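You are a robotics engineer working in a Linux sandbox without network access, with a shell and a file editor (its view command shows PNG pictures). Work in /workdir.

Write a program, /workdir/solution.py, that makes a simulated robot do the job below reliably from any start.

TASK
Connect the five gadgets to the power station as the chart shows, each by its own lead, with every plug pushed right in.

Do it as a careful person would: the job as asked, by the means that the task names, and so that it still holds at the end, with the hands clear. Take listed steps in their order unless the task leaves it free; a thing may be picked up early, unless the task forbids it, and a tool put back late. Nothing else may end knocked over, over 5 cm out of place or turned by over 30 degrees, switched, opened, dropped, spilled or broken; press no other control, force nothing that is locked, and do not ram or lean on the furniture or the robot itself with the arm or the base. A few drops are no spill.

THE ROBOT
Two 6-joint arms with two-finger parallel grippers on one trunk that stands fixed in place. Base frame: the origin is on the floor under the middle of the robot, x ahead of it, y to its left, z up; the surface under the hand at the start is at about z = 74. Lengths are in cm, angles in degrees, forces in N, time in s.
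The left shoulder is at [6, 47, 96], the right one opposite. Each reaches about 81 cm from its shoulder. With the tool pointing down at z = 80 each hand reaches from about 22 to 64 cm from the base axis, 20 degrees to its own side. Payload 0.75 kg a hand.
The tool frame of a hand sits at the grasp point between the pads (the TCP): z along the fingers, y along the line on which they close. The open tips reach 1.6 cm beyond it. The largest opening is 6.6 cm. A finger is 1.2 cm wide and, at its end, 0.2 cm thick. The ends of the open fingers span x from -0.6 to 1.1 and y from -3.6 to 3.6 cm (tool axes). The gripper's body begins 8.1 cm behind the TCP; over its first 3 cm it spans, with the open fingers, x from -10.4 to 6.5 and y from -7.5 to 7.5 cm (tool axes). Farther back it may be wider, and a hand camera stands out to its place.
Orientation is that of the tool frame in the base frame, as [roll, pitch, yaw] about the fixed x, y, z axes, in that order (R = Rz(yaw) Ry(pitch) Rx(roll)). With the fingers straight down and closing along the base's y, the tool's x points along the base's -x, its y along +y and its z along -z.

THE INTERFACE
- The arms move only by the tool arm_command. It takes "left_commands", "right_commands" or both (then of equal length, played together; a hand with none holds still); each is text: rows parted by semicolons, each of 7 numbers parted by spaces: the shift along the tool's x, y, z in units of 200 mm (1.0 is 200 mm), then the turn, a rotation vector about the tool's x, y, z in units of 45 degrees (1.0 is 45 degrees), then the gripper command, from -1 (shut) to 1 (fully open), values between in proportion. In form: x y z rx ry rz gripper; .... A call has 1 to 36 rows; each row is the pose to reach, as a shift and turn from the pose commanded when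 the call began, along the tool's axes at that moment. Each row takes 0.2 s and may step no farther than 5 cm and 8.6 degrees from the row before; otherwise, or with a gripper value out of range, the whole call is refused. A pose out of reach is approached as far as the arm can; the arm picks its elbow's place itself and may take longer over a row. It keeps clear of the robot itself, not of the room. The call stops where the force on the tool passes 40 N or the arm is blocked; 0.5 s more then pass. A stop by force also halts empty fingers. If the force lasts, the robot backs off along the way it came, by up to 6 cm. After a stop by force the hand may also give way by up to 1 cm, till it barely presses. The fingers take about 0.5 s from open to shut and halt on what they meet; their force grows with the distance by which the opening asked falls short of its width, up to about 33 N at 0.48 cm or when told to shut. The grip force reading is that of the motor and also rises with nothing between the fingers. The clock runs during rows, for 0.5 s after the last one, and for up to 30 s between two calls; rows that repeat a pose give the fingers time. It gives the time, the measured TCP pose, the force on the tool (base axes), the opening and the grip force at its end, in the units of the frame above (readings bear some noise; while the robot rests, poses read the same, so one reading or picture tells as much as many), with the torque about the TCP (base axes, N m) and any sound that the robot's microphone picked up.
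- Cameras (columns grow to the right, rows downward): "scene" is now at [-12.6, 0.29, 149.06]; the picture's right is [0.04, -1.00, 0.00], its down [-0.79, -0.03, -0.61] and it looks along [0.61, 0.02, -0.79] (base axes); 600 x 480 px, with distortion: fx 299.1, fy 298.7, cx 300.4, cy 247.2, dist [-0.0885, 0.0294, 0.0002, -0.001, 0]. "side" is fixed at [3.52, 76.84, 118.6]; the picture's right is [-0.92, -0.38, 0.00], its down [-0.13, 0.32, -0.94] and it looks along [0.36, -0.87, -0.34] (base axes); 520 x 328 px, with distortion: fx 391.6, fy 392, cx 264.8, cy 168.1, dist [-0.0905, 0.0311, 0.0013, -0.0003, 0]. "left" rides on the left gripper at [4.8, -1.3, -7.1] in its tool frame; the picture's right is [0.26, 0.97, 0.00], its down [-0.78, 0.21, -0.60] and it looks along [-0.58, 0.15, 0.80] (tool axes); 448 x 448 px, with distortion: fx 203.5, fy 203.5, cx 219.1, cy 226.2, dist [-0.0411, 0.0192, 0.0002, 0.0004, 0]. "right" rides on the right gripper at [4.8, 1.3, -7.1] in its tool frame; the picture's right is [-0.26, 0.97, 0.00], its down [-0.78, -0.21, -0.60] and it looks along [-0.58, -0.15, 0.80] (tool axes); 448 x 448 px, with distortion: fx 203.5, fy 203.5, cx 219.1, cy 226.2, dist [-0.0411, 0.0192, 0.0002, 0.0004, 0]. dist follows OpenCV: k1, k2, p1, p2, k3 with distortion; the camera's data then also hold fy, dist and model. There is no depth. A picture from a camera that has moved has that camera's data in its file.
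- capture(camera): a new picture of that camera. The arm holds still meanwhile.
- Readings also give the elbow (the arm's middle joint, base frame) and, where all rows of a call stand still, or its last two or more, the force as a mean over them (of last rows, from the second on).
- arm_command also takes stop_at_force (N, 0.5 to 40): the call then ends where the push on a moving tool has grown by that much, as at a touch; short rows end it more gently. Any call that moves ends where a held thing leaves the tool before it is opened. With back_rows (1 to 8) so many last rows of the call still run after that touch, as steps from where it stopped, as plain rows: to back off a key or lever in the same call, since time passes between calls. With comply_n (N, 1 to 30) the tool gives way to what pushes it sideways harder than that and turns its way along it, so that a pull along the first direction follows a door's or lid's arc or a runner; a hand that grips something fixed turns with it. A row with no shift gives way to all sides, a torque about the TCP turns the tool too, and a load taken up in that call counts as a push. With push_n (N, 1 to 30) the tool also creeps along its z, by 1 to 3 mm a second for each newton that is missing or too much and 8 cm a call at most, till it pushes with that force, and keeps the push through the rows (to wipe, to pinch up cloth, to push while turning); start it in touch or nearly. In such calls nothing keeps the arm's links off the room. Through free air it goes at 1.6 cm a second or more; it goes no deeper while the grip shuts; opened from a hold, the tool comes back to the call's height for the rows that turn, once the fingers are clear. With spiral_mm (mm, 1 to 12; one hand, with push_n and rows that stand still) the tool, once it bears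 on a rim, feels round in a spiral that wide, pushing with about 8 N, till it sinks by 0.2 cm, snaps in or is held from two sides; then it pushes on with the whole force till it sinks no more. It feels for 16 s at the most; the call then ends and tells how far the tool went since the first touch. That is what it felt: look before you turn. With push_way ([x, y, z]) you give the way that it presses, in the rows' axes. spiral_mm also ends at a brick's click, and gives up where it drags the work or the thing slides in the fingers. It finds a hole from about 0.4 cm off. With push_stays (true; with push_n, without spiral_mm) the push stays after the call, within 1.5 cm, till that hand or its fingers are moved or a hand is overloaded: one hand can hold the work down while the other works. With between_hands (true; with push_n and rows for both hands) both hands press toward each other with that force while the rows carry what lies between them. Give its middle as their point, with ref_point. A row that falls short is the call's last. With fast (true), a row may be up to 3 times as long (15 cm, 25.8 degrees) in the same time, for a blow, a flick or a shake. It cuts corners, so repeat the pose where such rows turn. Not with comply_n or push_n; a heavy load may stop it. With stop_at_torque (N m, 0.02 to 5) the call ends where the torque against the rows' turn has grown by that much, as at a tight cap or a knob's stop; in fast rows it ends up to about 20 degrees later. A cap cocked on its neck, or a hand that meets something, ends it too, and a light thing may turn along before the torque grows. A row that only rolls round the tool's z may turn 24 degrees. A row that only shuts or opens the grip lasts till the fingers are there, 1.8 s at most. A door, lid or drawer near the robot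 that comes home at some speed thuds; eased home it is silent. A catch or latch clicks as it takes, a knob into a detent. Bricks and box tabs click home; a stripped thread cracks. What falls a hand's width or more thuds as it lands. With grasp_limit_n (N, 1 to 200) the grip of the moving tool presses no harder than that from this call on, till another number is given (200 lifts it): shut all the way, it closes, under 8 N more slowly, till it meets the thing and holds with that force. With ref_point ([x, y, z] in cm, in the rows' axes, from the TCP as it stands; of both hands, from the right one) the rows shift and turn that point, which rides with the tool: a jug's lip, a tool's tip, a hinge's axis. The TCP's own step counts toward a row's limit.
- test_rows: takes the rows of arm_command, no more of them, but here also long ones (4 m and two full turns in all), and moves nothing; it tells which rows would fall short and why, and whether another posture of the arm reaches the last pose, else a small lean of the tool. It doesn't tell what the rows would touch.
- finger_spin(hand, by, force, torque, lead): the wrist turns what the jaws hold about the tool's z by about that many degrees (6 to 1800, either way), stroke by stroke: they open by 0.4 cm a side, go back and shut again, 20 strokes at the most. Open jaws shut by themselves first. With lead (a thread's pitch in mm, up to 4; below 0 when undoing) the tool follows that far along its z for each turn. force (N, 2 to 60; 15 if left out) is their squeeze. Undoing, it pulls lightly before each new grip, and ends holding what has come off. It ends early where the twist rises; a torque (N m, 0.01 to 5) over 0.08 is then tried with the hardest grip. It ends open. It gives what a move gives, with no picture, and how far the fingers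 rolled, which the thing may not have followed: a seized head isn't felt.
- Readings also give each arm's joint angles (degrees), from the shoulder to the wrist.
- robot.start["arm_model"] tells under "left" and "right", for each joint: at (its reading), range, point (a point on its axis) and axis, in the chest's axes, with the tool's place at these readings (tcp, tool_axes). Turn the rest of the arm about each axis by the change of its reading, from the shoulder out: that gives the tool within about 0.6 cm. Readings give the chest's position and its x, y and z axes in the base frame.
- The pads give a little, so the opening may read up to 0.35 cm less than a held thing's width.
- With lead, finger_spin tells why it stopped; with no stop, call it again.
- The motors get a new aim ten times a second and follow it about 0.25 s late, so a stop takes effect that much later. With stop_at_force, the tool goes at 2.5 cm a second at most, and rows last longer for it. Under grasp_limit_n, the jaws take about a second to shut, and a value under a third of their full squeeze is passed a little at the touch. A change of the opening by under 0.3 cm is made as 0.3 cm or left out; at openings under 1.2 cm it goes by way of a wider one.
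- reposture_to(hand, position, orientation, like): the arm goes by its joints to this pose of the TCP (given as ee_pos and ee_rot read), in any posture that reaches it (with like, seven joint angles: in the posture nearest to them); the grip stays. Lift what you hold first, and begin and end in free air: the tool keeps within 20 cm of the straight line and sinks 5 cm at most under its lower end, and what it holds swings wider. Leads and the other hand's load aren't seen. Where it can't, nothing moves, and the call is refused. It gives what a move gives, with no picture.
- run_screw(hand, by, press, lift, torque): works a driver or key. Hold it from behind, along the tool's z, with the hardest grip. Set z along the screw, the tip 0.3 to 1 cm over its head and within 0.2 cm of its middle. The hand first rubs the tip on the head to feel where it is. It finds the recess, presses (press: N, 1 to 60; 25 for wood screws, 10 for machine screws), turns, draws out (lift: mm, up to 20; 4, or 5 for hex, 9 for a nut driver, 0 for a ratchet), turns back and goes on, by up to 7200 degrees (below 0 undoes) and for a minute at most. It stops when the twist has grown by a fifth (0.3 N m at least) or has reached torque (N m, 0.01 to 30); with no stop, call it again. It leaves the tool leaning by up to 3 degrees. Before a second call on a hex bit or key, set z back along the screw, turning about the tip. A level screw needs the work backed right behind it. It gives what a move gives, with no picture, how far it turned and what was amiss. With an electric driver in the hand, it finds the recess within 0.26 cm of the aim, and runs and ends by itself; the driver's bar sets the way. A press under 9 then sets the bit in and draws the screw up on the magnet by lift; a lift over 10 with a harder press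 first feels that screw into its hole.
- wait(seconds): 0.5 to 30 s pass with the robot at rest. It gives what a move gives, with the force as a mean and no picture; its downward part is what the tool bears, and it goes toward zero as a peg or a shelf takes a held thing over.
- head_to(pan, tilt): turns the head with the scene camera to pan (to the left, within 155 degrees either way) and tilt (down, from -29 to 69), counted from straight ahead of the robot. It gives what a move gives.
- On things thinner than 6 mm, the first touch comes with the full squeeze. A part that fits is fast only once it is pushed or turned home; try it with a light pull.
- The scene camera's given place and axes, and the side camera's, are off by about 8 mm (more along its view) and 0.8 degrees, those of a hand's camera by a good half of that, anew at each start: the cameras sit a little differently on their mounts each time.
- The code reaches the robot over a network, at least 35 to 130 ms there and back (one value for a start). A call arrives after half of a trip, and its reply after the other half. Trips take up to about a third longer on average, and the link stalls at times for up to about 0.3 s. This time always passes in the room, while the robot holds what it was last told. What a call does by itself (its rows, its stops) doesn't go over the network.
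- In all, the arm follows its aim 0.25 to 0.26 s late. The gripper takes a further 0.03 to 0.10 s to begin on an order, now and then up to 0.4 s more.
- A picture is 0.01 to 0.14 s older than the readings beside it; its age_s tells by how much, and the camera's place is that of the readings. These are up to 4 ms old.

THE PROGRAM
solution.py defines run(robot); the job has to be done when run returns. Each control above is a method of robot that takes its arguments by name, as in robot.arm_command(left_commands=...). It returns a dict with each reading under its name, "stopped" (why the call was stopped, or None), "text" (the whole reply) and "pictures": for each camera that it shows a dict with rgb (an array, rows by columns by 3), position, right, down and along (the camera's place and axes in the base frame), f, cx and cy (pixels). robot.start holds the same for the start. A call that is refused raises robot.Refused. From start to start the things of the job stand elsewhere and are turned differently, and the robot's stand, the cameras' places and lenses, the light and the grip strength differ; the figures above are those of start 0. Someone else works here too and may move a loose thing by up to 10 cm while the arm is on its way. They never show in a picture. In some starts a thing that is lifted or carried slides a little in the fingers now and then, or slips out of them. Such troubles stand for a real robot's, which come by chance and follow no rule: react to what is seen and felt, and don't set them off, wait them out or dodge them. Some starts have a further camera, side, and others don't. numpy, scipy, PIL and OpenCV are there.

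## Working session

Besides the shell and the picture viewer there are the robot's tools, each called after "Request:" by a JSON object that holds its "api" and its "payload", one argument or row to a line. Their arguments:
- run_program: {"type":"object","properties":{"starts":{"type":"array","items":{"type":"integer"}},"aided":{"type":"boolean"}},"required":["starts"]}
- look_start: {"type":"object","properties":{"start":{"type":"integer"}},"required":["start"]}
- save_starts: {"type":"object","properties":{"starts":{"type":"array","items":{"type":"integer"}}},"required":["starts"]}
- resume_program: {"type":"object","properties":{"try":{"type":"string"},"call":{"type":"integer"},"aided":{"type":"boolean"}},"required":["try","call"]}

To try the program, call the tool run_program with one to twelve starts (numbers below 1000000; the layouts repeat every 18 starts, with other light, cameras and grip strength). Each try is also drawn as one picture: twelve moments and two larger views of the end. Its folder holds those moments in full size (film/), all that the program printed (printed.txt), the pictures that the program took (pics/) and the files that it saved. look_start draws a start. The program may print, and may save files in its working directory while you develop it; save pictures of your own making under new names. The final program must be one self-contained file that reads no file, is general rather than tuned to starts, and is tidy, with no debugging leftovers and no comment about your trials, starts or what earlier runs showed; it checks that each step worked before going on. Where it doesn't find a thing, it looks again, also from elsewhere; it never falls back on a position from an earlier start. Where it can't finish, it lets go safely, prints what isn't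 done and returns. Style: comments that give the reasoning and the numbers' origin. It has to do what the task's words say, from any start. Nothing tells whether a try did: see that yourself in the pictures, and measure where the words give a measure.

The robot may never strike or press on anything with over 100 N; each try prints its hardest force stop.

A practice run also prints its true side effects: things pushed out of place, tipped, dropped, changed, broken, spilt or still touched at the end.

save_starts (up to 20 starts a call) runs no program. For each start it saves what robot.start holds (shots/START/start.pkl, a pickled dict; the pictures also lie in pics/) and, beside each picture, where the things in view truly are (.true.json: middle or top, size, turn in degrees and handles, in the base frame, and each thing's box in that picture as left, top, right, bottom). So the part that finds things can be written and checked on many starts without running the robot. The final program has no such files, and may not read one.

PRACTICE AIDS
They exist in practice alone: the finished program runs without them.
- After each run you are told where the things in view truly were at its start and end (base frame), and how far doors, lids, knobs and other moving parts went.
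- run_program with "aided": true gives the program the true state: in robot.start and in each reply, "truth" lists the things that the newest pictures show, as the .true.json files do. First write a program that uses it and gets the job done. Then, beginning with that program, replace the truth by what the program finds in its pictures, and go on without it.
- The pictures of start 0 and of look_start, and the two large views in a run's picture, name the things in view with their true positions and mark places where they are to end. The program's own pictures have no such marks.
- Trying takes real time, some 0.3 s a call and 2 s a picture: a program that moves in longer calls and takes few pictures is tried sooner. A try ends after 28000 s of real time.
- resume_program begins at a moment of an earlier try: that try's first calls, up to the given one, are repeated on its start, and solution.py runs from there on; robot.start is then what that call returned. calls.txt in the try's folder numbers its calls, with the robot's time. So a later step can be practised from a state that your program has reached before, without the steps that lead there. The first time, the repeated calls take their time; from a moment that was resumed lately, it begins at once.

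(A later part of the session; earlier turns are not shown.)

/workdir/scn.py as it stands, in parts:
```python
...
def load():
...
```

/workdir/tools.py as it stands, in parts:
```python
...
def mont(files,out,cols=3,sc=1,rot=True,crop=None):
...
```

```bash
cd /workdir && cat fing.py fing2.py scn.py kin.py
```

```text
from vis import *
import pickle
from scipy.optimize import least_squares
def mount(h):
    s=1 if h=='left' else -1
    al=unit([-0.58,0.155*s,0.8]); r=unit([0.2585*s,0.966,0]); r=unit(r-al*(r@al))
    return pose(np.array([r,np.cross(al,r),al]).T,[4.8,-1.3*s,-7.1])
def tips(v):
    g=v.rgb.astype(np.float32).max(2); g=cv2.GaussianBlur(g,(0,0),1)
    m=(g<0.42*np.percentile(g[60:200,150:300],70)).astype(np.uint8)
    o=cv2.morphologyEx(m,cv2.MORPH_OPEN,cv2.getStructuringElement(cv2.MORPH_ELLIPSE,(9,9)))
    return m,o
DATA=[]
for st in (0,2,3,13):
    L=pickle.load(open(f'runs/006_start{st}/log.pkl','rb'))
    for h,i0 in (('left',1),('right',26)):
        DATA.append((st,h,[(View(L[i0+k][2]['pictures'][h]),g) for k,g in enumerate((6.6,4.29,2.64,1.32))]))
def model(q,gap):
    A,B,C,D,E=q.reshape(-1,3)
    P=[];T=[];I=[]
    for s in (1,-1):
        m=np.array([1,s,1.]); off=np.array([0,s*gap/2,0])
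        for a,b,n,inn,lo,hi in ((A,D,12,[-1,-.3,-.3],0.08,0.95),(E,B,3,[0,1,-1],0.25,0.75),(B,C,16,[0,1,0],0.04,0.95)):
            for u in np.linspace(lo,hi,n):
                P.append((a+(b-a)*u)*m+off); T.append(unit(b-a)*m); I.append(np.array(inn)*m)
    return np.array(P),np.array(T),np.array(I)
if __name__=='__main__':
    # hand triangulation from start 13
    v=DATA[6][2][0][0]; M=mount('left')
    def tri(obs):
        r=least_squares(lambda x:np.concatenate([v.project(apply(inv(M),np.array([x[0],s*(x[1]+g/2),x[2]])))-uv for s,g,uv in obs]),[0,0,0]); print(r.x,r.fun); return r.x
    tri([(-1,6.6,(150,176)),(1,6.6,(283,209)),(-1,4.29,(174,182)),(1,4.29,(261,204)),(-1,1.32,(206,190)),(1,1.32,(233,197))])
    tri([(-1,6.6,(149,192)),(1,6.6,(275,224)),(-1,4.29,(171,199)),(1,4.29,(255,218)),(1,1.32,(228,211))])
    tri([(1,6.6,(309,385)),(1,4.29,(282,403)),(1,1.32,(236,400))])
    tri([(1,6.6,(322,406)),(1,4.29,(290,402)),(1,1.32,(244,394))])
    tri([(1,6.6,(393,287)),(1,4.29,(364,282)),(1,1.32,(318,275))])
from fing import *
from tools import mont
q=np.array([[0.5,0.15,1.6],[-0.6,0.1,1.6],[-2.3,0.6,-5.2],[1.2,1.6,-2.4],[0.5,0.1,1.6]]).ravel()
W=-np.ones(3)/3
def cam(h,x):
    M=mount(h); return inv(pose(rotv(x[3:])@M[:3,:3],M[:3,3]+x[:3]))
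X=[]
for st,h,vs in DATA:
    M=mount(h); g=np.arange(-1.6,1.61,0.16); G=np.array(list(itertools.product(g,g,np.arange(-2.4,2.41,0.2))))@M[:3,:3].T
    sc=0
    for v,gap in vs[:2]:
        P,T,I=model(q,gap); C=cam(h,np.zeros(6)); Pc=apply(C,P); uv,n=v.normals(Pc,T@C[:3,:3].T,I@C[:3,:3].T)
        U=v.project(Pc[None]-(G@C[:3,:3].T)[:,None]); lum=cv2.GaussianBlur(v.log.mean(2),(0,0),1.5)
        sc=sc+np.clip(sample(lum,U-3*n)-sample(lum,U+3*n),-0.2,0.4).mean(1)
    X.append(np.r_[G[np.argmax(sc)],0,0,0]); print(st,h,X[-1],sc.max())
X=np.array(X)
for r in (8,6,4,3,2,2):
    obs=[]
    for k,(st,h,vs) in enumerate(DATA):
        for v,gap in vs[:2]:
            P,T,I=model(q,gap); C=cam(h,X[k]); uv,n=v.normals(apply(C,P),T@C[:3,:3].T,I@C[:3,:3].T)
            d,s=v.search(uv,n,np.tile(W,(len(P),1)),r); ok=(s>0.08)&v.inside(uv)
            obs.append((k,h,v,gap,uv+d[:,None]*n,n,ok))
    q0=q.copy()
    def res(z):
        qq=z[:15]; XX=z[15:].reshape(-1,6); out=[]
        for k,h,v,gap,u,n,ok in obs:
            P,_,_=model(qq,gap); out.append((np.sum((v.project(apply(cam(h,XX[k]),P))-u)*n,1)*ok)/0.5)
        out+=[(XX[:,:3]/0.6).ravel(),(XX[:,3:]/0.006).ravel(),(qq-q0)/0.3,(qq[[2,5,3,8,11,14]]-[1.6,1.6,-0.6,-5.2,-2.4,1.6])/0.01,(qq[[12]]-qq[[0]])/0.01]
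        return np.concatenate(out)
    s=least_squares(res,np.r_[q,X.ravel()],loss='soft_l1',max_nfev=6); q=s.x[:15]; X=s.x[15:].reshape(-1,6)
    print(r,np.median(np.abs(s.fun[:900]))*0.5)
print(q.reshape(-1,3).round(3).tolist())
ims=[]
for k,(st,h,vs) in enumerate(DATA):
    print(st,h,X[k,:3],np.degrees(X[k,3:]),X[k,:3]@mount(h)[:3,:3])
    v,gap=vs[k%2]; im=(255*(v.rgb[:,:,::-1]/255.)**0.55).astype(np.uint8).copy()
    for u in v.project(apply(cam(h,X[k]),model(q,gap)[0])): cv2.circle(im,tuple(np.round(u).astype(int)),1,(0,255,0),-1)
    ims.append(im[130:])
pickle.dump((q,X),open('tmp/fing.pkl','wb'))
mont(ims,'tmp/b.png',4,1,rot=False)
from vis import *
import pickle
from scipy.optimize import least_squares
LUM=np.ones(3)/3
CH=dict(blue=[-.7,0,.7],orange=[.9,0,-.7],green=[-1,1,0],pink=[.4,-1.1,.7],grey=[-.9,0,.7],dark=[-.6,-.2,.2],wood=[1,0,-1],
        yellow=[.5,.5,-1],black=[-.5,-.3,0],purple=[0,-.8,.8],red=[.7,-.9,0],white=[-.3,0,.9])
G=dict(station=[13.5,2.9,11,21,8.5,0.3],speaker=[16.1,30.5,5.5,9,7.5,0.4],clock=[16.6,20,4.5,7.8,7.4,0.4],fan=[15.9,-13,6,6.6,4,0.4],light=[15.6,-22.5,6.6,6.6,4.2,0.4],battery=[13.9,-32,10,6.8,4,0.4],
       A=[0.3,3.2,1.7,0.9,0.2],C=[0.4,3.4,1.3,0.8,0.2],B=[0.4,3.4,1.2,1.2,0.3])
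COL=dict(station='dark',speaker='blue',clock='orange',fan='green',light='pink',battery='grey')
PLUGS=[('yellow','A',29.9),('yellow','C',24.1),('black','A',16.4),('black','B',10.6),('purple','A',2.9),('purple','C',-2.9),('red','A',-10.6),('red','B',-16.4),('white','A',-24.1),('white','C',-29.9)]
def boxes(G):
    B=[]
    for k,c in COL.items():
        x,y,dx,dy,dz,r=G[k][:6]; B.append((k,np.array([x,y,dz/2]),np.array([dx,dy,dz])/2,r,c))
    for c,k,y in PLUGS:
        x,dx,dy,dz,r=G[k]; B.append((c+k,np.array([x,y,dz/2]),np.array([dx,dy,dz])/2,r,c))
    return B
def box_edges(cen,h,r,cam,sel=None,n=7):
    P=[];T=[];I=[];ids=[]
    hi=h-r; k=0
    for ax in range(3):
        a,b=(ax+1)%3,(ax+2)%3
        for sa in (1,-1):
            for sb in (1,-1):
                k+=1
                if sel is not None and k not in sel: continue
                p=np.zeros(3); p[a]=sa*hi[a]; p[b]=sb*hi[b]; e=np.eye(3)[ax]
                nn=unit(np.cross(e,p+cen-cam)); 
                if nn[a]*sa+nn[b]*sb<0: nn=-nn
                if sel is None and (nn[a]*sa<0 or nn[b]*sb<0): continue
                m=max(2,int(min(n,hi[ax]*2/0.45)))
                for u in np.linspace(-.85,.85,m): P.append(cen+p+r*nn+u*hi[ax]*e); T.append(e); I.append(-nn)
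                ids.append(k)
    return P,T,I,ids
def blocked(cam,P,B):
    out=np.zeros(len(P),bool); D=P-cam; D=np.where(np.abs(D)<1e-6,1e-6,D)
    for _,c,h,r,_ in B:
        h=h-0.6*r-0.05; t1=(c-h-cam)/D; t2=(c+h-cam)/D
        lo=np.minimum(t1,t2).max(1); hi=np.maximum(t1,t2).min(1)
        out|=(lo<hi)&(lo>0)&(lo<0.97)
    return out
def rect(c,u,v,m=3):
    P=[];T=[];I=[]; c,u,v=map(lambda a:np.array(a,float),(c,u,v))
    for a,b in ((u,v),(v,u)):
        for s in (1,-1):
            for t in np.linspace(-.6,.6,m): P.append(c+s*a+t*b); T.append(unit(b)); I.append(-s*unit(a))
    return P,T,I
EXTRA=lambda G:[]
def edges(G,cam,sel=None):
    P=[];T=[];I=[];W=[];S=[];N=[]
    def add(p,t,i,w,name): P.extend(p);T.extend(t);I.extend(i);W.extend([w]*len(p));N.extend([name]*len(p))
    for j,(k,c,h,r,col) in enumerate(boxes(G)):
        p,t,i,ids=box_edges(c,h,r,cam,None if sel is None else sel[j],14 if k=='station' else 7); S.append(ids); add(p,t,i,CH[col],k)
    for s in (1,-1):
        xs=np.linspace(-18,12,12); add([[x,37*s,0] for x in xs],[[1,0,0]]*12,[[0,-s,0]]*12,CH['wood'],'board')
    ys=np.linspace(-35,35,20); add([[-20,y,0] for y in ys],[[0,1,0]]*20,[[1,0,0]]*20,CH['wood'],'boardf')
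    for p,t,i,w,name in EXTRA(G): add(p,t,i,w,name)
    return np.array(P,float),np.array(T,float),np.array(I,float),np.array(W,float),S,np.array(N)
def perturb(T,x): return pose(rotv(x[3:])@T[:3,:3],T[:3,3]+x[:3])
def measure(v,Tc,E,r):
    P,T,I,W=E[:4]; C=inv(Tc); Pc=apply(C,P); uv,n=v.normals(Pc,T@C[:3,:3].T,I@C[:3,:3].T)
    ok=(Pc[:,2]>2)&v.inside(uv)&~blocked(Tc[:3,3],P,boxes(G))
    ok&=sample(v.mask,uv)==0
    d,s=v.search(uv,n,W,r)
    return uv+d[:,None]*n,n,ok&(s>0.06),s,ok
def refine(v,Tc,rs=(8,6,4,3,2)):
    for r in rs:
        E=edges(G,Tc[:3,3]); u,n,ok,s,vis=measure(v,Tc,E,r)
        P=E[0][ok];u=u[ok];n=n[ok]; w=np.minimum(s[ok]/0.2,1)
        f=lambda x:np.r_[np.sum((v.project(apply(inv(perturb(Tc,x)),P))-u)*n,1)*w,x[:3]/1.,x[3:]/0.05]
        o=least_squares(f,np.zeros(6),loss='cauchy',f_scale=r/4,max_nfev=8); Tc=perturb(Tc,o.x)
    return Tc,np.sum(np.abs(o.fun[:-6])/w<0.8),vis.sum()
def coarse(v,Tc,N=4000,top=4,seed=0):
    rng=np.random.default_rng(seed)
    E=edges(G,Tc[:3,3]); P,T,I,W=E[:4]; C=inv(Tc); Pc=apply(C,P); uv,n=v.normals(Pc,T@C[:3,:3].T,I@C[:3,:3].T)
    ok=(Pc[:,2]>2)&v.inside(uv,-10)&~blocked(Tc[:3,3],P,boxes(G)); Pc=Pc[ok];n=n[ok];W=W[ok].astype(np.float32)
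    w=rng.normal(size=(N,3))*0.05; t=np.cross(w,Tc[:3,3]-v.wrist)+rng.normal(size=(N,3))*0.4
    Rc=rotv(w@Tc[:3,:3]); U=v.project(np.einsum('nji,nkj->nki',Rc,Pc[None]-(t@Tc[:3,:3])[:,None]))
    b=cv2.GaussianBlur(v.log,(0,0),1.5)
    sc=(np.clip(np.einsum('nkc,kc->nk',sample(b,U+3*n)-sample(b,U-3*n),W),-0.1,0.3)*(sample(v.mask,U)==0)*v.inside(U)).sum(1)
    return [perturb(Tc,np.r_[t[k],w[k]]) for k in np.argsort(-sc)[:top]]
def draw(v,Tc,sc=1.0):
    im=cv2.resize((255*(v.rgb[:,:,::-1]/255.)**0.8).astype(np.uint8),None,fx=sc,fy=sc,interpolation=cv2.INTER_CUBIC)
    E=edges(G,Tc[:3,3]); u,n,ok,s,vis=measure(v,Tc,E,2); uv=v.project(apply(inv(Tc),E[0]))
    good=ok&(np.linalg.norm(u-uv,axis=1)<0.8)
    for p,g in zip(uv[vis],good[vis]): cv2.circle(im,tuple(np.round((p+.5)*sc-.5).astype(int)),1,(0,255,0) if g else (255,0,255),-1)
    return im
def load():
    from fing import mount
    q,X=pickle.load(open('tmp/fing.pkl','rb')); V=[]
    for si,(st,bo) in enumerate(((0,(37.7,-2)),(2,(37.7,-7)),(3,(42.7,3)),(13,(42.7,3)))):
        for c,tag,o in pickle.load(open(f'runs/006_start{st}/log.pkl','rb')):
            if tag!='view': continue
            v=View(o['pictures'][c]); x=X[si*2+(c=='right')]; M0=mount(c); v.M=pose(rotv(x[3:])@M0[:3,:3],M0[:3,3]+x[:3])
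            v.B=pose(p=[*bo,74.9]); v.tool=v.given@inv(pose(rotv(np.radians([0.05,0.25,0.13])*([1,1,1] if c=='left' else [-1,1,-1]))@M0[:3,:3],M0[:3,3])); v.T0=inv(v.B)@v.tool@v.M; v.wrist=apply(inv(v.B)@v.tool,[0,0,-20])
            v.mask=finger_mask(v,v.M,6.6); v.st=st; v.hand=c; V.append(v)
    return V
if __name__=='__main__':
    from tools import mont
    V=load(); out=[]
    for v in V:
        Tc,n,m=max([refine(v,T) for T in coarse(v,v.T0)],key=lambda r:r[1]); out.append(Tc); v.T=Tc
        D=v.B@Tc@inv(v.M); v.q=n/m
    pickle.dump(out,open('tmp/poses.pkl','wb'))
    print(np.array([v.q for v in V]).reshape(8,20))
    mont([draw(V[i],V[i].T) for i in (1,11,17,22,46,77,106,151)],'tmp/b.png',4,1)
from ba import *
import scn
def extra(G):
    out=[]; x=G['station'][0]-5.5; y0=G['station'][1]; pitch,z,fw,fh,hw,hh=G['port']
    for k in range(-2,3):
        out.append((*rect([x,y0+k*pitch,z],[0,fw/2,0],[0,0,fh/2],4),LUM*.7,'frame'))
        out.append((*rect([x,y0+k*pitch,z],[0,hw/2,0],[0,0,hh/2],2),-LUM*.7,'hole'))
    z,sw,sh,d=G['sock']
    for k in ('speaker','clock','battery'): out.append((*rect([G[k][0]-G[k][2]/2,G[k][1],z],[0,sw/2,0],[0,0,sh/2],2),-LUM*.7,'slot'))
    for k in ('fan','light'):
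        a=np.arange(8)*np.pi/4; r=np.c_[0*a,np.cos(a),np.sin(a)]
        out.append((list([G[k][0]-G[k][2]/2,G[k][1],z]+r*d/2),list(np.cross(r,[1,0,0])),list(-r),-LUM*.7,'jack'))
    z,w,h=G['disp']; out.append((*rect([G['clock'][0]-2.25,G['clock'][1],z],[0,w/2,0],[0,0,h/2],5),[-.6,.1,.6],'disp'))
    return out
scn.EXTRA=extra
G.update(port=[3.8,3.2,2.55,1.7,1.3,.55],sock=[2.2,.95,.35,.62],disp=[5.4,6.2,3.0])
def fk(model,q):
    T=np.eye(4); S=[]
    for k in (0,1,3,4,5,6):
        a=unit(model['axis'][k]); p=np.array(model['point'][k])+[0,0,96]
        S.append((T[:3,:3]@a,apply(T,p))); R=rotv(a*np.radians(q[k]-model['at'][k])); T=T@pose(R,p-R@p)
    return T@pose(ortho(np.array(model['tool_axes']).T),np.array(model['tcp'])+[0,0,96]),S
def err(A,B): return np.r_[A[:3,3]-B[:3,3],np.degrees(Rot.from_matrix(A[:3,:3]@B[:3,:3].T).as_rotvec())]
def ik(model,T,q0=None):
    q0=np.array(model['at']) if q0 is None else q0
    return least_squares(lambda q:np.r_[err(fk(model,q)[0],T),(q-q0)*1e-4],q0).x
if __name__=='__main__':
    V=load(); Ts,G2=pickle.load(open('tmp/poses2.pkl','rb')); G.update(G2)
    for v,T in zip(V,Ts): v.T=refine(v,T,(4,3))[0]
    free=[(k,i) for k in 'ACB' for i in (0,1,2,3)]+[(k,i) for k in COL for i in (3,4,5) if (k,i)!=('station',3)]+[(k,i) for k in ('port','sock','disp') for i in range(len(G[k]))]
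    ba(V[::2],free,(3,2,2))
    for v in V: v.T=refine(v,v.T,(3,2))[0]
    pickle.dump(([v.T for v in V],G),open('tmp/poses3.pkl','wb'))
```

```bash
cd /workdir && cat solution.py tools.py chart.py tmp/k3.py ba.py; python3 -c "
import pickle;print(pickle.load(open('tmp/poses3.pkl','rb'))[1])
o=pickle.load(open('shots/0/start.pkl','rb'));print(o.keys());print(o['arm_model']);print({k:v for k,v in o['pictures']['left'].items() if k!='rgb'})"; ls shots/0 shots/0/pics runs runs/014_start0 runs/014_start0/pics | head -100
```

```text
import sys; sys.path.insert(0,'/workdir')
from dev2 import *
def trial(robot,L,name,at,sock,half,tests):
    m=robot.start['arm_model'][L.h]; S=np.array(sock)-[half,0,0]
    L.grab(at,t=15); Rt=tilt(15)
    L.tgo(S+[-6,0,3.5],Rt); L.tgo(S+[-6,0,1.5],Rt,1)
    offs=[]
    def note(say,pic=True):
        T=L.true(); x=None
        if pic: x=pl(robot,name,L.h,None); offs.append(apply(inv(T),x['centre']))
        if say is not None: print(say,(np.array(x['centre'])-S,x['yaw'],x['tilt']) if x else '','fk',apply(T,np.mean(offs[:10],0))-S,'F',L.o[L.h+'_wrist_force'],txt(L.o))
    note(name)
    for k,(dy,dz) in enumerate(tests):
        print('---',dy,dz)
        for d in (4,3.2,2.5,2,1.6,1.3,1.0,0.8,0.6,0.45,0.3,0.15)[2*(k>0):]:
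            e=S+[-d,dy,dz]-Rt@np.mean(offs[:10],0)-L.true()[:3,3]
            L.go(L.p+e*[1,.5,.5],quiet=True); note(None,k==0)
        note('pre',False); off=np.mean(offs[:10],0)
        C=compl(m,np.array(L.o[L.h+'_joint angles']),apply(pose(L.mR,L.mp),off))
        L.go(L.p+[.2,0,0],quiet=True); note('touch',False)
        last=k==len(tests)-1
        for i in range(30 if last else 4):
            F=np.array(L.o[L.h+'_wrist_force']); e=S-apply(L.true(),off); e[0]=0
            d=C@[1.5*(np.linalg.norm(F)<31),0,0]
            L.go(L.p+d[:3]+.6*e*last,rotv(d[3:])@L.R,quiet=True,hold=6)
            if last or i==3: note(i)
            if L.o['stopped'] or 'snap' in L.o['text']: break
        if last or 'snap' in L.o['text']: break
        L.go(L.p+[-4,0,0.4],Rt@L.true()[:3,:3].T@L.R,quiet=True,step=.5)
    note('end')
    L.go(g=0,hold=3); L.go(L.p+[-3,0,6]); pl(robot,name,L.h,'free')
def run(robot):
    L=TA(robot,'left'); R=TA(robot,'right')
    R.go([28,-40,98],tilt(0),quiet=True)
    T=((.2,0),(-.2,0),(0,.2),(0,-.2),(.35,0),(0,.35),(0,0))
    trial(robot,L,'yellow small plug',[38.3,22.1],[51.07,28.5,77.1],2.1,T)
    L.go([28,40,98],tilt(0),quiet=True)
    trial(robot,R,'red small plug',[38.3,-18.4],[50.6,-15,77.1],2.25,T)
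    save()
import cv2, numpy as np, sys
def mont(files,out,cols=3,sc=1,rot=True,crop=None):
    ims=[]
    for f in files:
        im=cv2.imread(f) if isinstance(f,str) else f
        if crop: im=im[crop[1]:crop[3],crop[0]:crop[2]]
        if rot: im=im[::-1,::-1]
        im=cv2.resize(im,None,fx=sc,fy=sc,interpolation=cv2.INTER_CUBIC).copy()
        if isinstance(f,str): cv2.putText(im,f.split('/')[-1],(3,14),0,0.45,(0,255,0),1)
        ims.append(im)
    h=max(i.shape[0] for i in ims); w=max(i.shape[1] for i in ims)
    ims=[np.pad(i,((0,h-i.shape[0]),(0,w-i.shape[1]),(0,0))) for i in ims]
    while len(ims)%cols: ims.append(np.zeros_like(ims[0]))
    cv2.imwrite(out,np.vstack([np.hstack(ims[i:i+cols]) for i in range(0,len(ims),cols)]))
from ba import *
V=load(); Ts,G2=pickle.load(open('tmp/poses2.pkl','rb')); G.update(G2)
for v,T in zip(V,Ts): v.T=T
sift=cv2.SIFT_create()
for st in (0,2,3,13):
    VV=[v for v in V if v.st==st]; F=[]
    for v in VV:
        g=cv2.resize(cv2.cvtColor(v.rgb,cv2.COLOR_RGB2GRAY),None,fx=2,fy=2); k,d=sift.detectAndCompute(g,cv2.resize(1-v.mask,None,fx=2,fy=2)); F.append(((np.array([p.pt for p in k])+.5)/2-.5,d))
    pts=[]
    for i in range(len(VV)):
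        for j in range(i):
            a,b=VV[i],VV[j]
            if not 7<np.linalg.norm(a.T[:3,3]-b.T[:3,3])<25: continue
            m=[x for x,y in cv2.BFMatcher().knnMatch(F[i][1],F[j][1],k=2) if x.distance<0.6*y.distance]
            if not m: continue
            ra=unit(a.rays(F[i][0][[x.queryIdx for x in m]]))@a.T[:3,:3].T; rb=unit(b.rays(F[j][0][[x.trainIdx for x in m]]))@b.T[:3,:3].T
            for p,q in zip(ra,rb):
                s=np.linalg.lstsq(np.c_[p,-q],b.T[:3,3]-a.T[:3,3],rcond=None)[0]; X=a.T[:3,3]+s[0]*p; Y=b.T[:3,3]+s[1]*q
                if np.linalg.norm(X-Y)<0.2 and 20<X[0]<45 and X[2]>3: pts.append((X+Y)/2)
    P=np.array(pts); o=least_squares(lambda c:P[:,0]-c[0]-c[1]*P[:,2]-c[2]*P[:,1],[25,.3,0],loss='cauchy',f_scale=.3); print(st,len(P),o.x,np.degrees(np.arctan(o.x[1])),np.median(np.abs(o.fun)))
    if st==13: c=o.x
a=np.arctan(c[1]); up=np.array([np.sin(a),0,np.cos(a)]); 
im=grid(rectify([v for v in V if v.st in (13,)],np.array([c[0],24,0])+up*34,[0,-1,0],-up,44,30,30,3),30,24,34,-1,-1,2)
cv2.imwrite('tmp/b.png',im)
import sys; sys.path.insert(0,'/workdir')
from kin import *
V=load(); Ts,G2=pickle.load(open('tmp/poses3.pkl','rb')); G.update(G2)
for v,T in zip(V,Ts): v.T=T
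for g in range(8):
    VV=V[g*20:g*20+20]; m=pickle.load(open(f'shots/{VV[0].st}/start.pkl','rb'))['arm_model'][VV[0].hand]
    Q=[ik(m,v.tool) for v in VV]; TT=[v.B@v.T@inv(v.M) for v in VV]
    def grav(q):
        T,S=fk(m,q); pts=[S[2][1],S[4][1],T[:3,3]-8*T[:3,2]]; w=[1.,1.,1.]; first=[2,3,5]
        return np.array([sum(wi*a@np.cross(P-p,[0,0,-1]) for P,wi,f in zip(pts,w,first) if j<=f and j!=first[0]+9) for j,(a,p) in enumerate(S)])
    GR=np.array([grav(q) for q in Q]); GR=(GR-GR.mean(0))/[1,100,50,10,10,10]
    dq=np.sign(np.diff(np.array([np.delete(q,2) for q in Q]),axis=0,prepend=0))
    def res(x,mode):
        out=[]
        for t,q,gr,s in zip(TT,Q,GR,dq):
            d=x[:6]+('g' in mode)*x[9:15]*gr+('b' in mode)*x[21:27]*s
            T=pose(p=x[6:9])@fk(m,q+np.insert(d,2,0))[0]
            if 'm' in mode: T=T@pose(rotv(np.radians(x[18:21])),x[15:18])
            if 'r' in mode: T=pose(rotv(np.radians([x[27],x[28],0])),[0,0,0])@pose(p=[-40,0,-75])@T; T=pose(p=[40,0,75])@T
            out.append(err(t,T))
        return np.array(out)
    print(VV[0].st,VV[0].hand)
    for mode in ('','m','g','b','r','mgb'):
        o=least_squares(lambda x:np.r_[(res(x,mode)*[12,12,12,3,3,3]).ravel(),x[:6]/3,x[6:9]/1,x[9:15]/1,x[15:18]/.2,x[18:21]/.5,x[21:27]/.5,x[27:]/.5],np.zeros(29),loss='soft_l1',max_nfev=12)
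        print('  ',mode.ljust(4),'res',1.48*np.median(np.abs(res(o.x,mode)),0),{'':o.x[:9],'m':o.x[15:21],'g':o.x[9:15],'b':o.x[21:27],'r':o.x[27:]}.get(mode,''))
import scn
from scn import *
import scipy.sparse as sp
def ba(V,free,rounds,sig=0.3):
    """Gauss-Newton on poses + free geometry entries [(key,idx)], Schur complement."""
    for r in rounds:
        n=len(free); H=np.eye(n)/sig**2*0.01; g=np.zeros(n); keep=[]; tot=0; good=0
        for v in V:
            cam=v.T[:3,3]; E=edges(G,cam); u,nn,ok,s,vis=measure(v,v.T,E,r)
            f=lambda T,P:np.sum((v.project(apply(inv(T),P[ok]))-u[ok])*nn[ok],1)
            e=f(v.T,E[0]); w=np.minimum(s[ok]/0.2,1)**2/(1+(e/(r/4))**2)
            A=np.array([(f(perturb(v.T,np.eye(6)[i]*1e-4),E[0])-e)/1e-4 for i in range(6)]).T
            B=np.zeros((len(e),n))
            for j,(k,i) in enumerate(free):
                G[k][i]+=1e-4; P2=edges(G,cam,E[4])[0]; G[k][i]-=1e-4
                if len(P2)==len(E[0]): B[:,j]=(f(v.T,P2)-e)/1e-4
            Haa=A.T@(A*w[:,None])+np.diag([1,1,1,400,400,400]); Hab=A.T@(B*w[:,None]); ga=A.T@(w*e); K=np.linalg.inv(Haa)
            H+=B.T@(B*w[:,None])-Hab.T@K@Hab; g+=B.T@(w*e)-Hab.T@K@ga; keep.append((K,Hab,ga)); tot+=vis.sum(); good+=(np.abs(e)<0.5).sum()
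        d=-np.linalg.solve(H,g)
        for (k,i),x in zip(free,d): G[k][i]+=x
        for v,(K,Hab,ga) in zip(V,keep): v.T=perturb(v.T,-K@(ga+Hab@d))
        print(r,good/tot,flush=True)
    for k in G: print(k,np.round(G[k],2).tolist())
def rectify(V,o,u,w,su,sw,ppc,top=6,pick=None):
    o,u,w=map(lambda a:np.array(a,float),(o,u,w))
    a,b=np.meshgrid((np.arange(int(su*ppc))+.5)/ppc,(np.arange(int(sw*ppc))+.5)/ppc)
    P=o+a[...,None]*u+b[...,None]*w; nrm=np.cross(w,u); acc=0; W=0
    for v in V:
        Pc=apply(inv(v.T),P); uv=v.project(Pc); D=v.T[:3,3]-P; dist=np.linalg.norm(D,axis=-1)
        wt=(np.abs(D@nrm)/dist**2*10)**top*v.inside(uv)*(sample(v.mask,uv)==0)*(Pc[...,2]>2)*~blocked(v.T[:3,3],P.reshape(-1,3),boxes(G)[:6]).reshape(a.shape)
        acc=acc+sample(v.rgb.astype(np.float32),uv)*wt[...,None]; W=W+wt
    return (255*(acc/np.maximum(W,1e-30)[...,None]/255)**0.75).astype(np.uint8)[:,:,::-1].copy()
def grid(im,ppc,x0,y0,dx=1,dy=1,step=1):
    for i in np.arange(np.ceil(min(x0,x0+dx*im.shape[1]/ppc)),max(x0,x0+dx*im.shape[1]/ppc),step):
        X=int((i-x0)*dx*ppc); cv2.putText(im,'%g'%i,(X-4,10),0,0.33,(0,255,0),1)
        for j in np.arange(np.ceil(min(y0,y0+dy*im.shape[0]/ppc)),max(y0,y0+dy*im.shape[0]/ppc),step):
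            Y=int((j-y0)*dy*ppc); cv2.circle(im,(X,Y),1,(0,255,0),-1); cv2.putText(im,'%g'%j,(0,Y+4),0,0.33,(0,255,0),1)
    return im
if __name__=='__main__':
    V=load()
    for v,T in zip(V,pickle.load(open('tmp/poses.pkl','rb'))): v.T=T
    G['A'][:2]=[0.55,2.6]; G['C'][:2]=[0.55,2.6]; G['B'][:2]=[0.5,2.6]
    free=[(k,i) for k in 'ACB' for i in (0,1,4)]+[(k,5) for k in COL]+[(k,4) for k in ('clock','fan','light')]
    ba(V[::2],free,(5,4,3,2))
    for v in V: v.T=refine(v,v.T,(5,3,2))[0]
    pickle.dump(([v.T for v in V],G),open('tmp/poses2.pkl','wb'))
{'station': [13.5, 2.9, 11, 21, np.float64(8.424820356718973), np.float64(0.48985661570649075)], 'speaker': [16.1, 30.5, 5.5, np.float64(9.006438556807614), np.float64(7.52718241034845), np.float64(0.7576282371267646)], 'clock': [16.6, 20, 4.5, np.float64(7.761674121314112), np.float64(7.5186767740221345), np.float64(0.6324220522312469)], 'fan': [15.9, -13, 6, np.float64(6.64984930211382), np.float64(4.5799003257927895), np.float64(0.6915498468002556)], 'light': [15.6, -22.5, 6.6, np.float64(6.681222003661966), np.float64(4.688361833145757), np.float64(0.6075385887660978)], 'battery': [13.9, -32, 10, np.float64(6.884923595010827), np.float64(4.111895687864746), np.float64(0.7300182697522434)], 'A': [np.float64(0.9537287927571391), np.float64(2.610109824506613), np.float64(1.6882650815046054), np.float64(0.9100726277371264), np.float64(0.3035085831744632)], 'C': [np.float64(0.9419134326916904), np.float64(2.5894437225034874), np.float64(1.2773355059285574), np.float64(0.8491999354878986), np.float64(0.24645694538883842)], 'B': [np.float64(0.8250135494736264), np.float64(2.8682703443601136), np.float64(1.1688461176888092), np.float64(1.2166946169476285), np.float64(0.4459831238283318)], 'port': [np.float64(3.820541165528237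), np.float64(3.1509948105416203), np.float64(2.61079426317262), np.float64(1.7051562188487464), np.float64(1.3106050639062277), np.float64(0.5182930611047536)], 'sock': [np.float64(2.1726011825888087), np.float64(0.8657036484224221), np.float64(0.306469171455428), np.float64(0.5640350774679918)], 'disp': [np.float64(5.384956748007954), np.float64(6.312535151403494), np.float64(3.063862468420048)]}
dict_keys(['stopped', 'text', 'time', 'left_ee_pos', 'left_ee_rot', 'left_wrist_force', 'left_torque', 'left_finger_gap', 'left_grip_force', 'left_joint angles', 'left_elbow', 'right_ee_pos', 'right_ee_rot', 'right_wrist_force', 'right_torque', 'right_finger_gap', 'right_grip_force', 'right_joint angles', 'right_elbow', 'chest position', 'chest axes', 'head pan, tilt', 'pictures', 'arm_model'])
{'left': {'at': [60.51, 17.78, 0.0, 63.82, 0.0, 99.21, 60.43], 'range': [[-175.0, 175.0], [-104.0, 70.0], [0.0, 0.0], [2.0, 178.0], [-175.0, 175.0], [-105.0, 126.0], [-175.0, 175.0]], 'point': [[6.0, 47.0, -4.8], [6.0, 47.0, 0.0], [6.0, 47.0, 0.0], [13.3, 34.09, 26.75], [23.04, 16.87, 29.67], [27.91, 8.26, 31.13], [27.84, 8.39, 20.66]], 'axis': [[0.0, 0.0, -1.0], [0.8704, 0.4923, 0.0], [0.0, 0.0, 0.0], [0.8704, 0.4923, 0.0], [-0.487, 0.8611, -0.1461], [0.8704, 0.4923, 0.0001], [0.0069, -0.0123, 0.9999]], 'slides': [False, False, False, False, False, False, False], 'tcp': [27.78, 8.51, 11.16], 'tool_axes': [[-1.0, 0.0006, 0.0061], [0.0007, 0.9999, 0.0123], [-0.0061, 0.0123, -0.9999]]}, 'right': {'at': [49.78, 4.29, 0.0, 77.68, 0.04, 98.62, 49.59], 'range': [[-175.0, 175.0], [-104.0, 70.0], [0.0, 0.0], [2.0, 178.0], [-175.0, 175.0], [-105.0, 126.0], [-175.0, 175.0]], 'point': [[6.0, -47.0, -4.81], [6.0, -47.0, 0.0], [6.0, -47.0, 0.0], [11.28, -40.75, 29.47], [24.07, -25.63, 32.26], [30.47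, -18.07, 33.66], [30.39, -18.15, 23.19]], 'axis': [[0.0, 0.0, 1.0], [-0.7635, 0.6458, 0.0], [0.0, 0.0, 0.0], [-0.7635, 0.6458, 0.0], [0.6394, 0.7561, 0.1397], [-0.7636, 0.6457, 0.0006], [-0.0071, -0.0075, -0.9999]], 'slides': [False, False, False, False, False, False, False], 'tcp': [30.33, -18.22, 13.69], 'tool_axes': [[-1.0, -0.0025, 0.0064], [-0.0026, 1.0, -0.0075], [-0.0064, -0.0075, -1.0]]}}
{'position': array([ 23.13,   7.13, 114.18]), 'right': array([-0.2558,  0.9666,  0.0155]), 'down': array([0.7795, 0.1967, 0.5947]), 'along': array([ 0.5718,  0.1642, -0.8037]), 'f': 203.5, 'cx': 219.1, 'cy': 226.2, 'fy': 203.5, 'dist': array([-0.0411,  0.0192,  0.0002,  0.0004,  0.    ]), 'model': 'radial', 'age_s': 0.021}
runs:
002_start1
003_start0
004_start0
005_start0
006_start0
006_start13
006_start2
006_start3
007_start0
008_start0
009_start0
010_start0
011_start0
012_start0
013_start0
014_start0

runs/014_start0:
calls.txt
film
film.png
log.pkl
pics
printed.txt
solution.py

runs/014_start0/pics:
000_left.json
000_left.png
000_right.json
000_right.png
000_scene.json
000_scene.png
000_side.json
000_side.png
016_left.json
016_left.png
018_left.json
018_left.png
020_left.json
020_left.png
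022_left.json
022_left.png
024_left.json
024_left.png
027_left.json
027_left.png
029_left.json
029_left.png
031_left.json
031_left.png
033_left.json
033_left.png
035_left.json
035_left.png
038_left.json
038_left.png
040_left.json
040_left.png
042_left.json
042_left.png
050_left.json
050_left.png
070_left.json
070_left.png
091_left.json
091_left.png
111_left.json
111_left.png
131_left.json
131_left.png
151_left.json
151_left.png
167_left.json
167_left.png
169_left.json
169_left.png
171_left.json
171_left.png
174_left.json
174_left.png
176_left.json
176_left.png
178_left.json
178_left.png
180_left.json
180_left.png
182_left.json
182_left.png
185_left.json
185_left.png
187_left.json
187_left.png
189_left.json
189_left.png
191_left.json
191_left.png
193_left.json
193_left.png
```

View /workdir/start0/pics/000_scene.png

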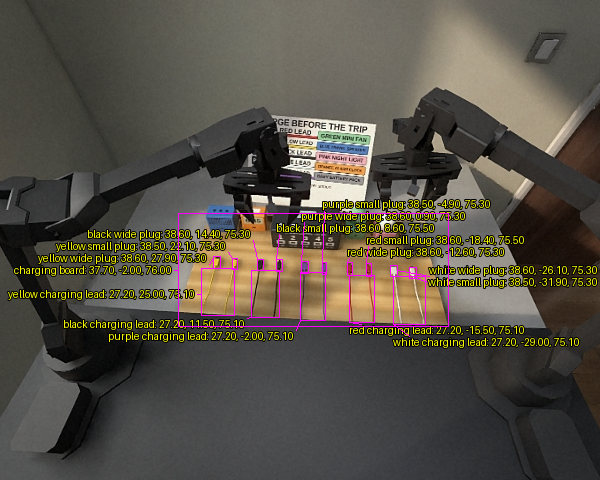

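```bash
cd /workdir && ls runs/006_start13/pics/*.png | wc -l && python3 -c "
from tools import mont
import glob
f=sorted(glob.glob('runs/006_start13/pics/*.png')); print([x.split('/')[-1] for x in f])
mont([f[i] for i in (10,14,20,34,38,44)],'tmp/b.png',3,1)
"; cat runs/006_start13/solution.py
```

```text
55
['000_left.png', '000_right.png', '000_scene.png', '000_side.png', '005_scene.png', '008_left.png', '010_left.png', '013_left.png', '015_left.png', '017_left.png', '019_left.png', '022_left.png', '024_left.png', '026_left.png', '028_left.png', '031_left.png', '033_left.png', '035_left.png', '037_left.png', '040_left.png', '042_left.png', '044_left.png', '046_left.png', '049_left.png', '051_left.png', '053_left.png', '055_left.png', '058_left.png', '060_left.png', '062_left.png', '068_right.png', '070_right.png', '073_right.png', '075_right.png', '077_right.png', '079_right.png', '082_right.png', '084_right.png', '086_right.png', '088_right.png', '091_right.png', '093_right.png', '095_right.png', '097_right.png', '100_right.png', '102_right.png', '104_right.png', '106_right.png', '109_right.png', '111_right.png', '113_right.png', '115_right.png', '118_right.png', '120_right.png', '122_right.png']
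import sys; sys.path.insert(0,'/workdir')
from dev import *
def run(robot):
    L=Arm(robot,'left'); R=Arm(robot,'right')
    c=np.array(truth(robot.start,'purple wide plug')['centre'])-[38.6,0.9,75.3]
    L.go([28,40,98],tilt(0),quiet=True); R.go([28,-40,98],tilt(0),quiet=True)
    robot.head_to(pan=0,tilt=50); cap(robot,'scene')
    rng=np.random.default_rng(int(abs(c[0]*100+c[1]*10)))
    for A,ys in ((L,[28,18,9,3]),(R,[-33,-24,-15,-5])):
        s=1 if A is L else -1
        A.go([30,s*25,86],tilt(0),quiet=True)
        for g in (1,0.3,-0.2,-0.6,-1):
            A.go(g=g,hold=2,quiet=True); cap(robot,A.h,'finger')
        for y in ys:
            fx=38 if abs(y)<13 or y<-30 else 42
            for p,t in (([35,y,90],10),([fx-3,y,85],20),([fx,y+rng.uniform(-2,2),81],20),([fx+1,y,79.5],30),([fx-4,y,80],rng.uniform(10,30))):
                A.go(np.array(p)+c,tilt(t,rng.uniform(-8,8)),g=1,quiet=True); cap(robot,A.h,'view')
        A.go(A.p+[-5,0,8],quiet=True); A.go([28,s*40,98],tilt(0),quiet=True)
    save()
```

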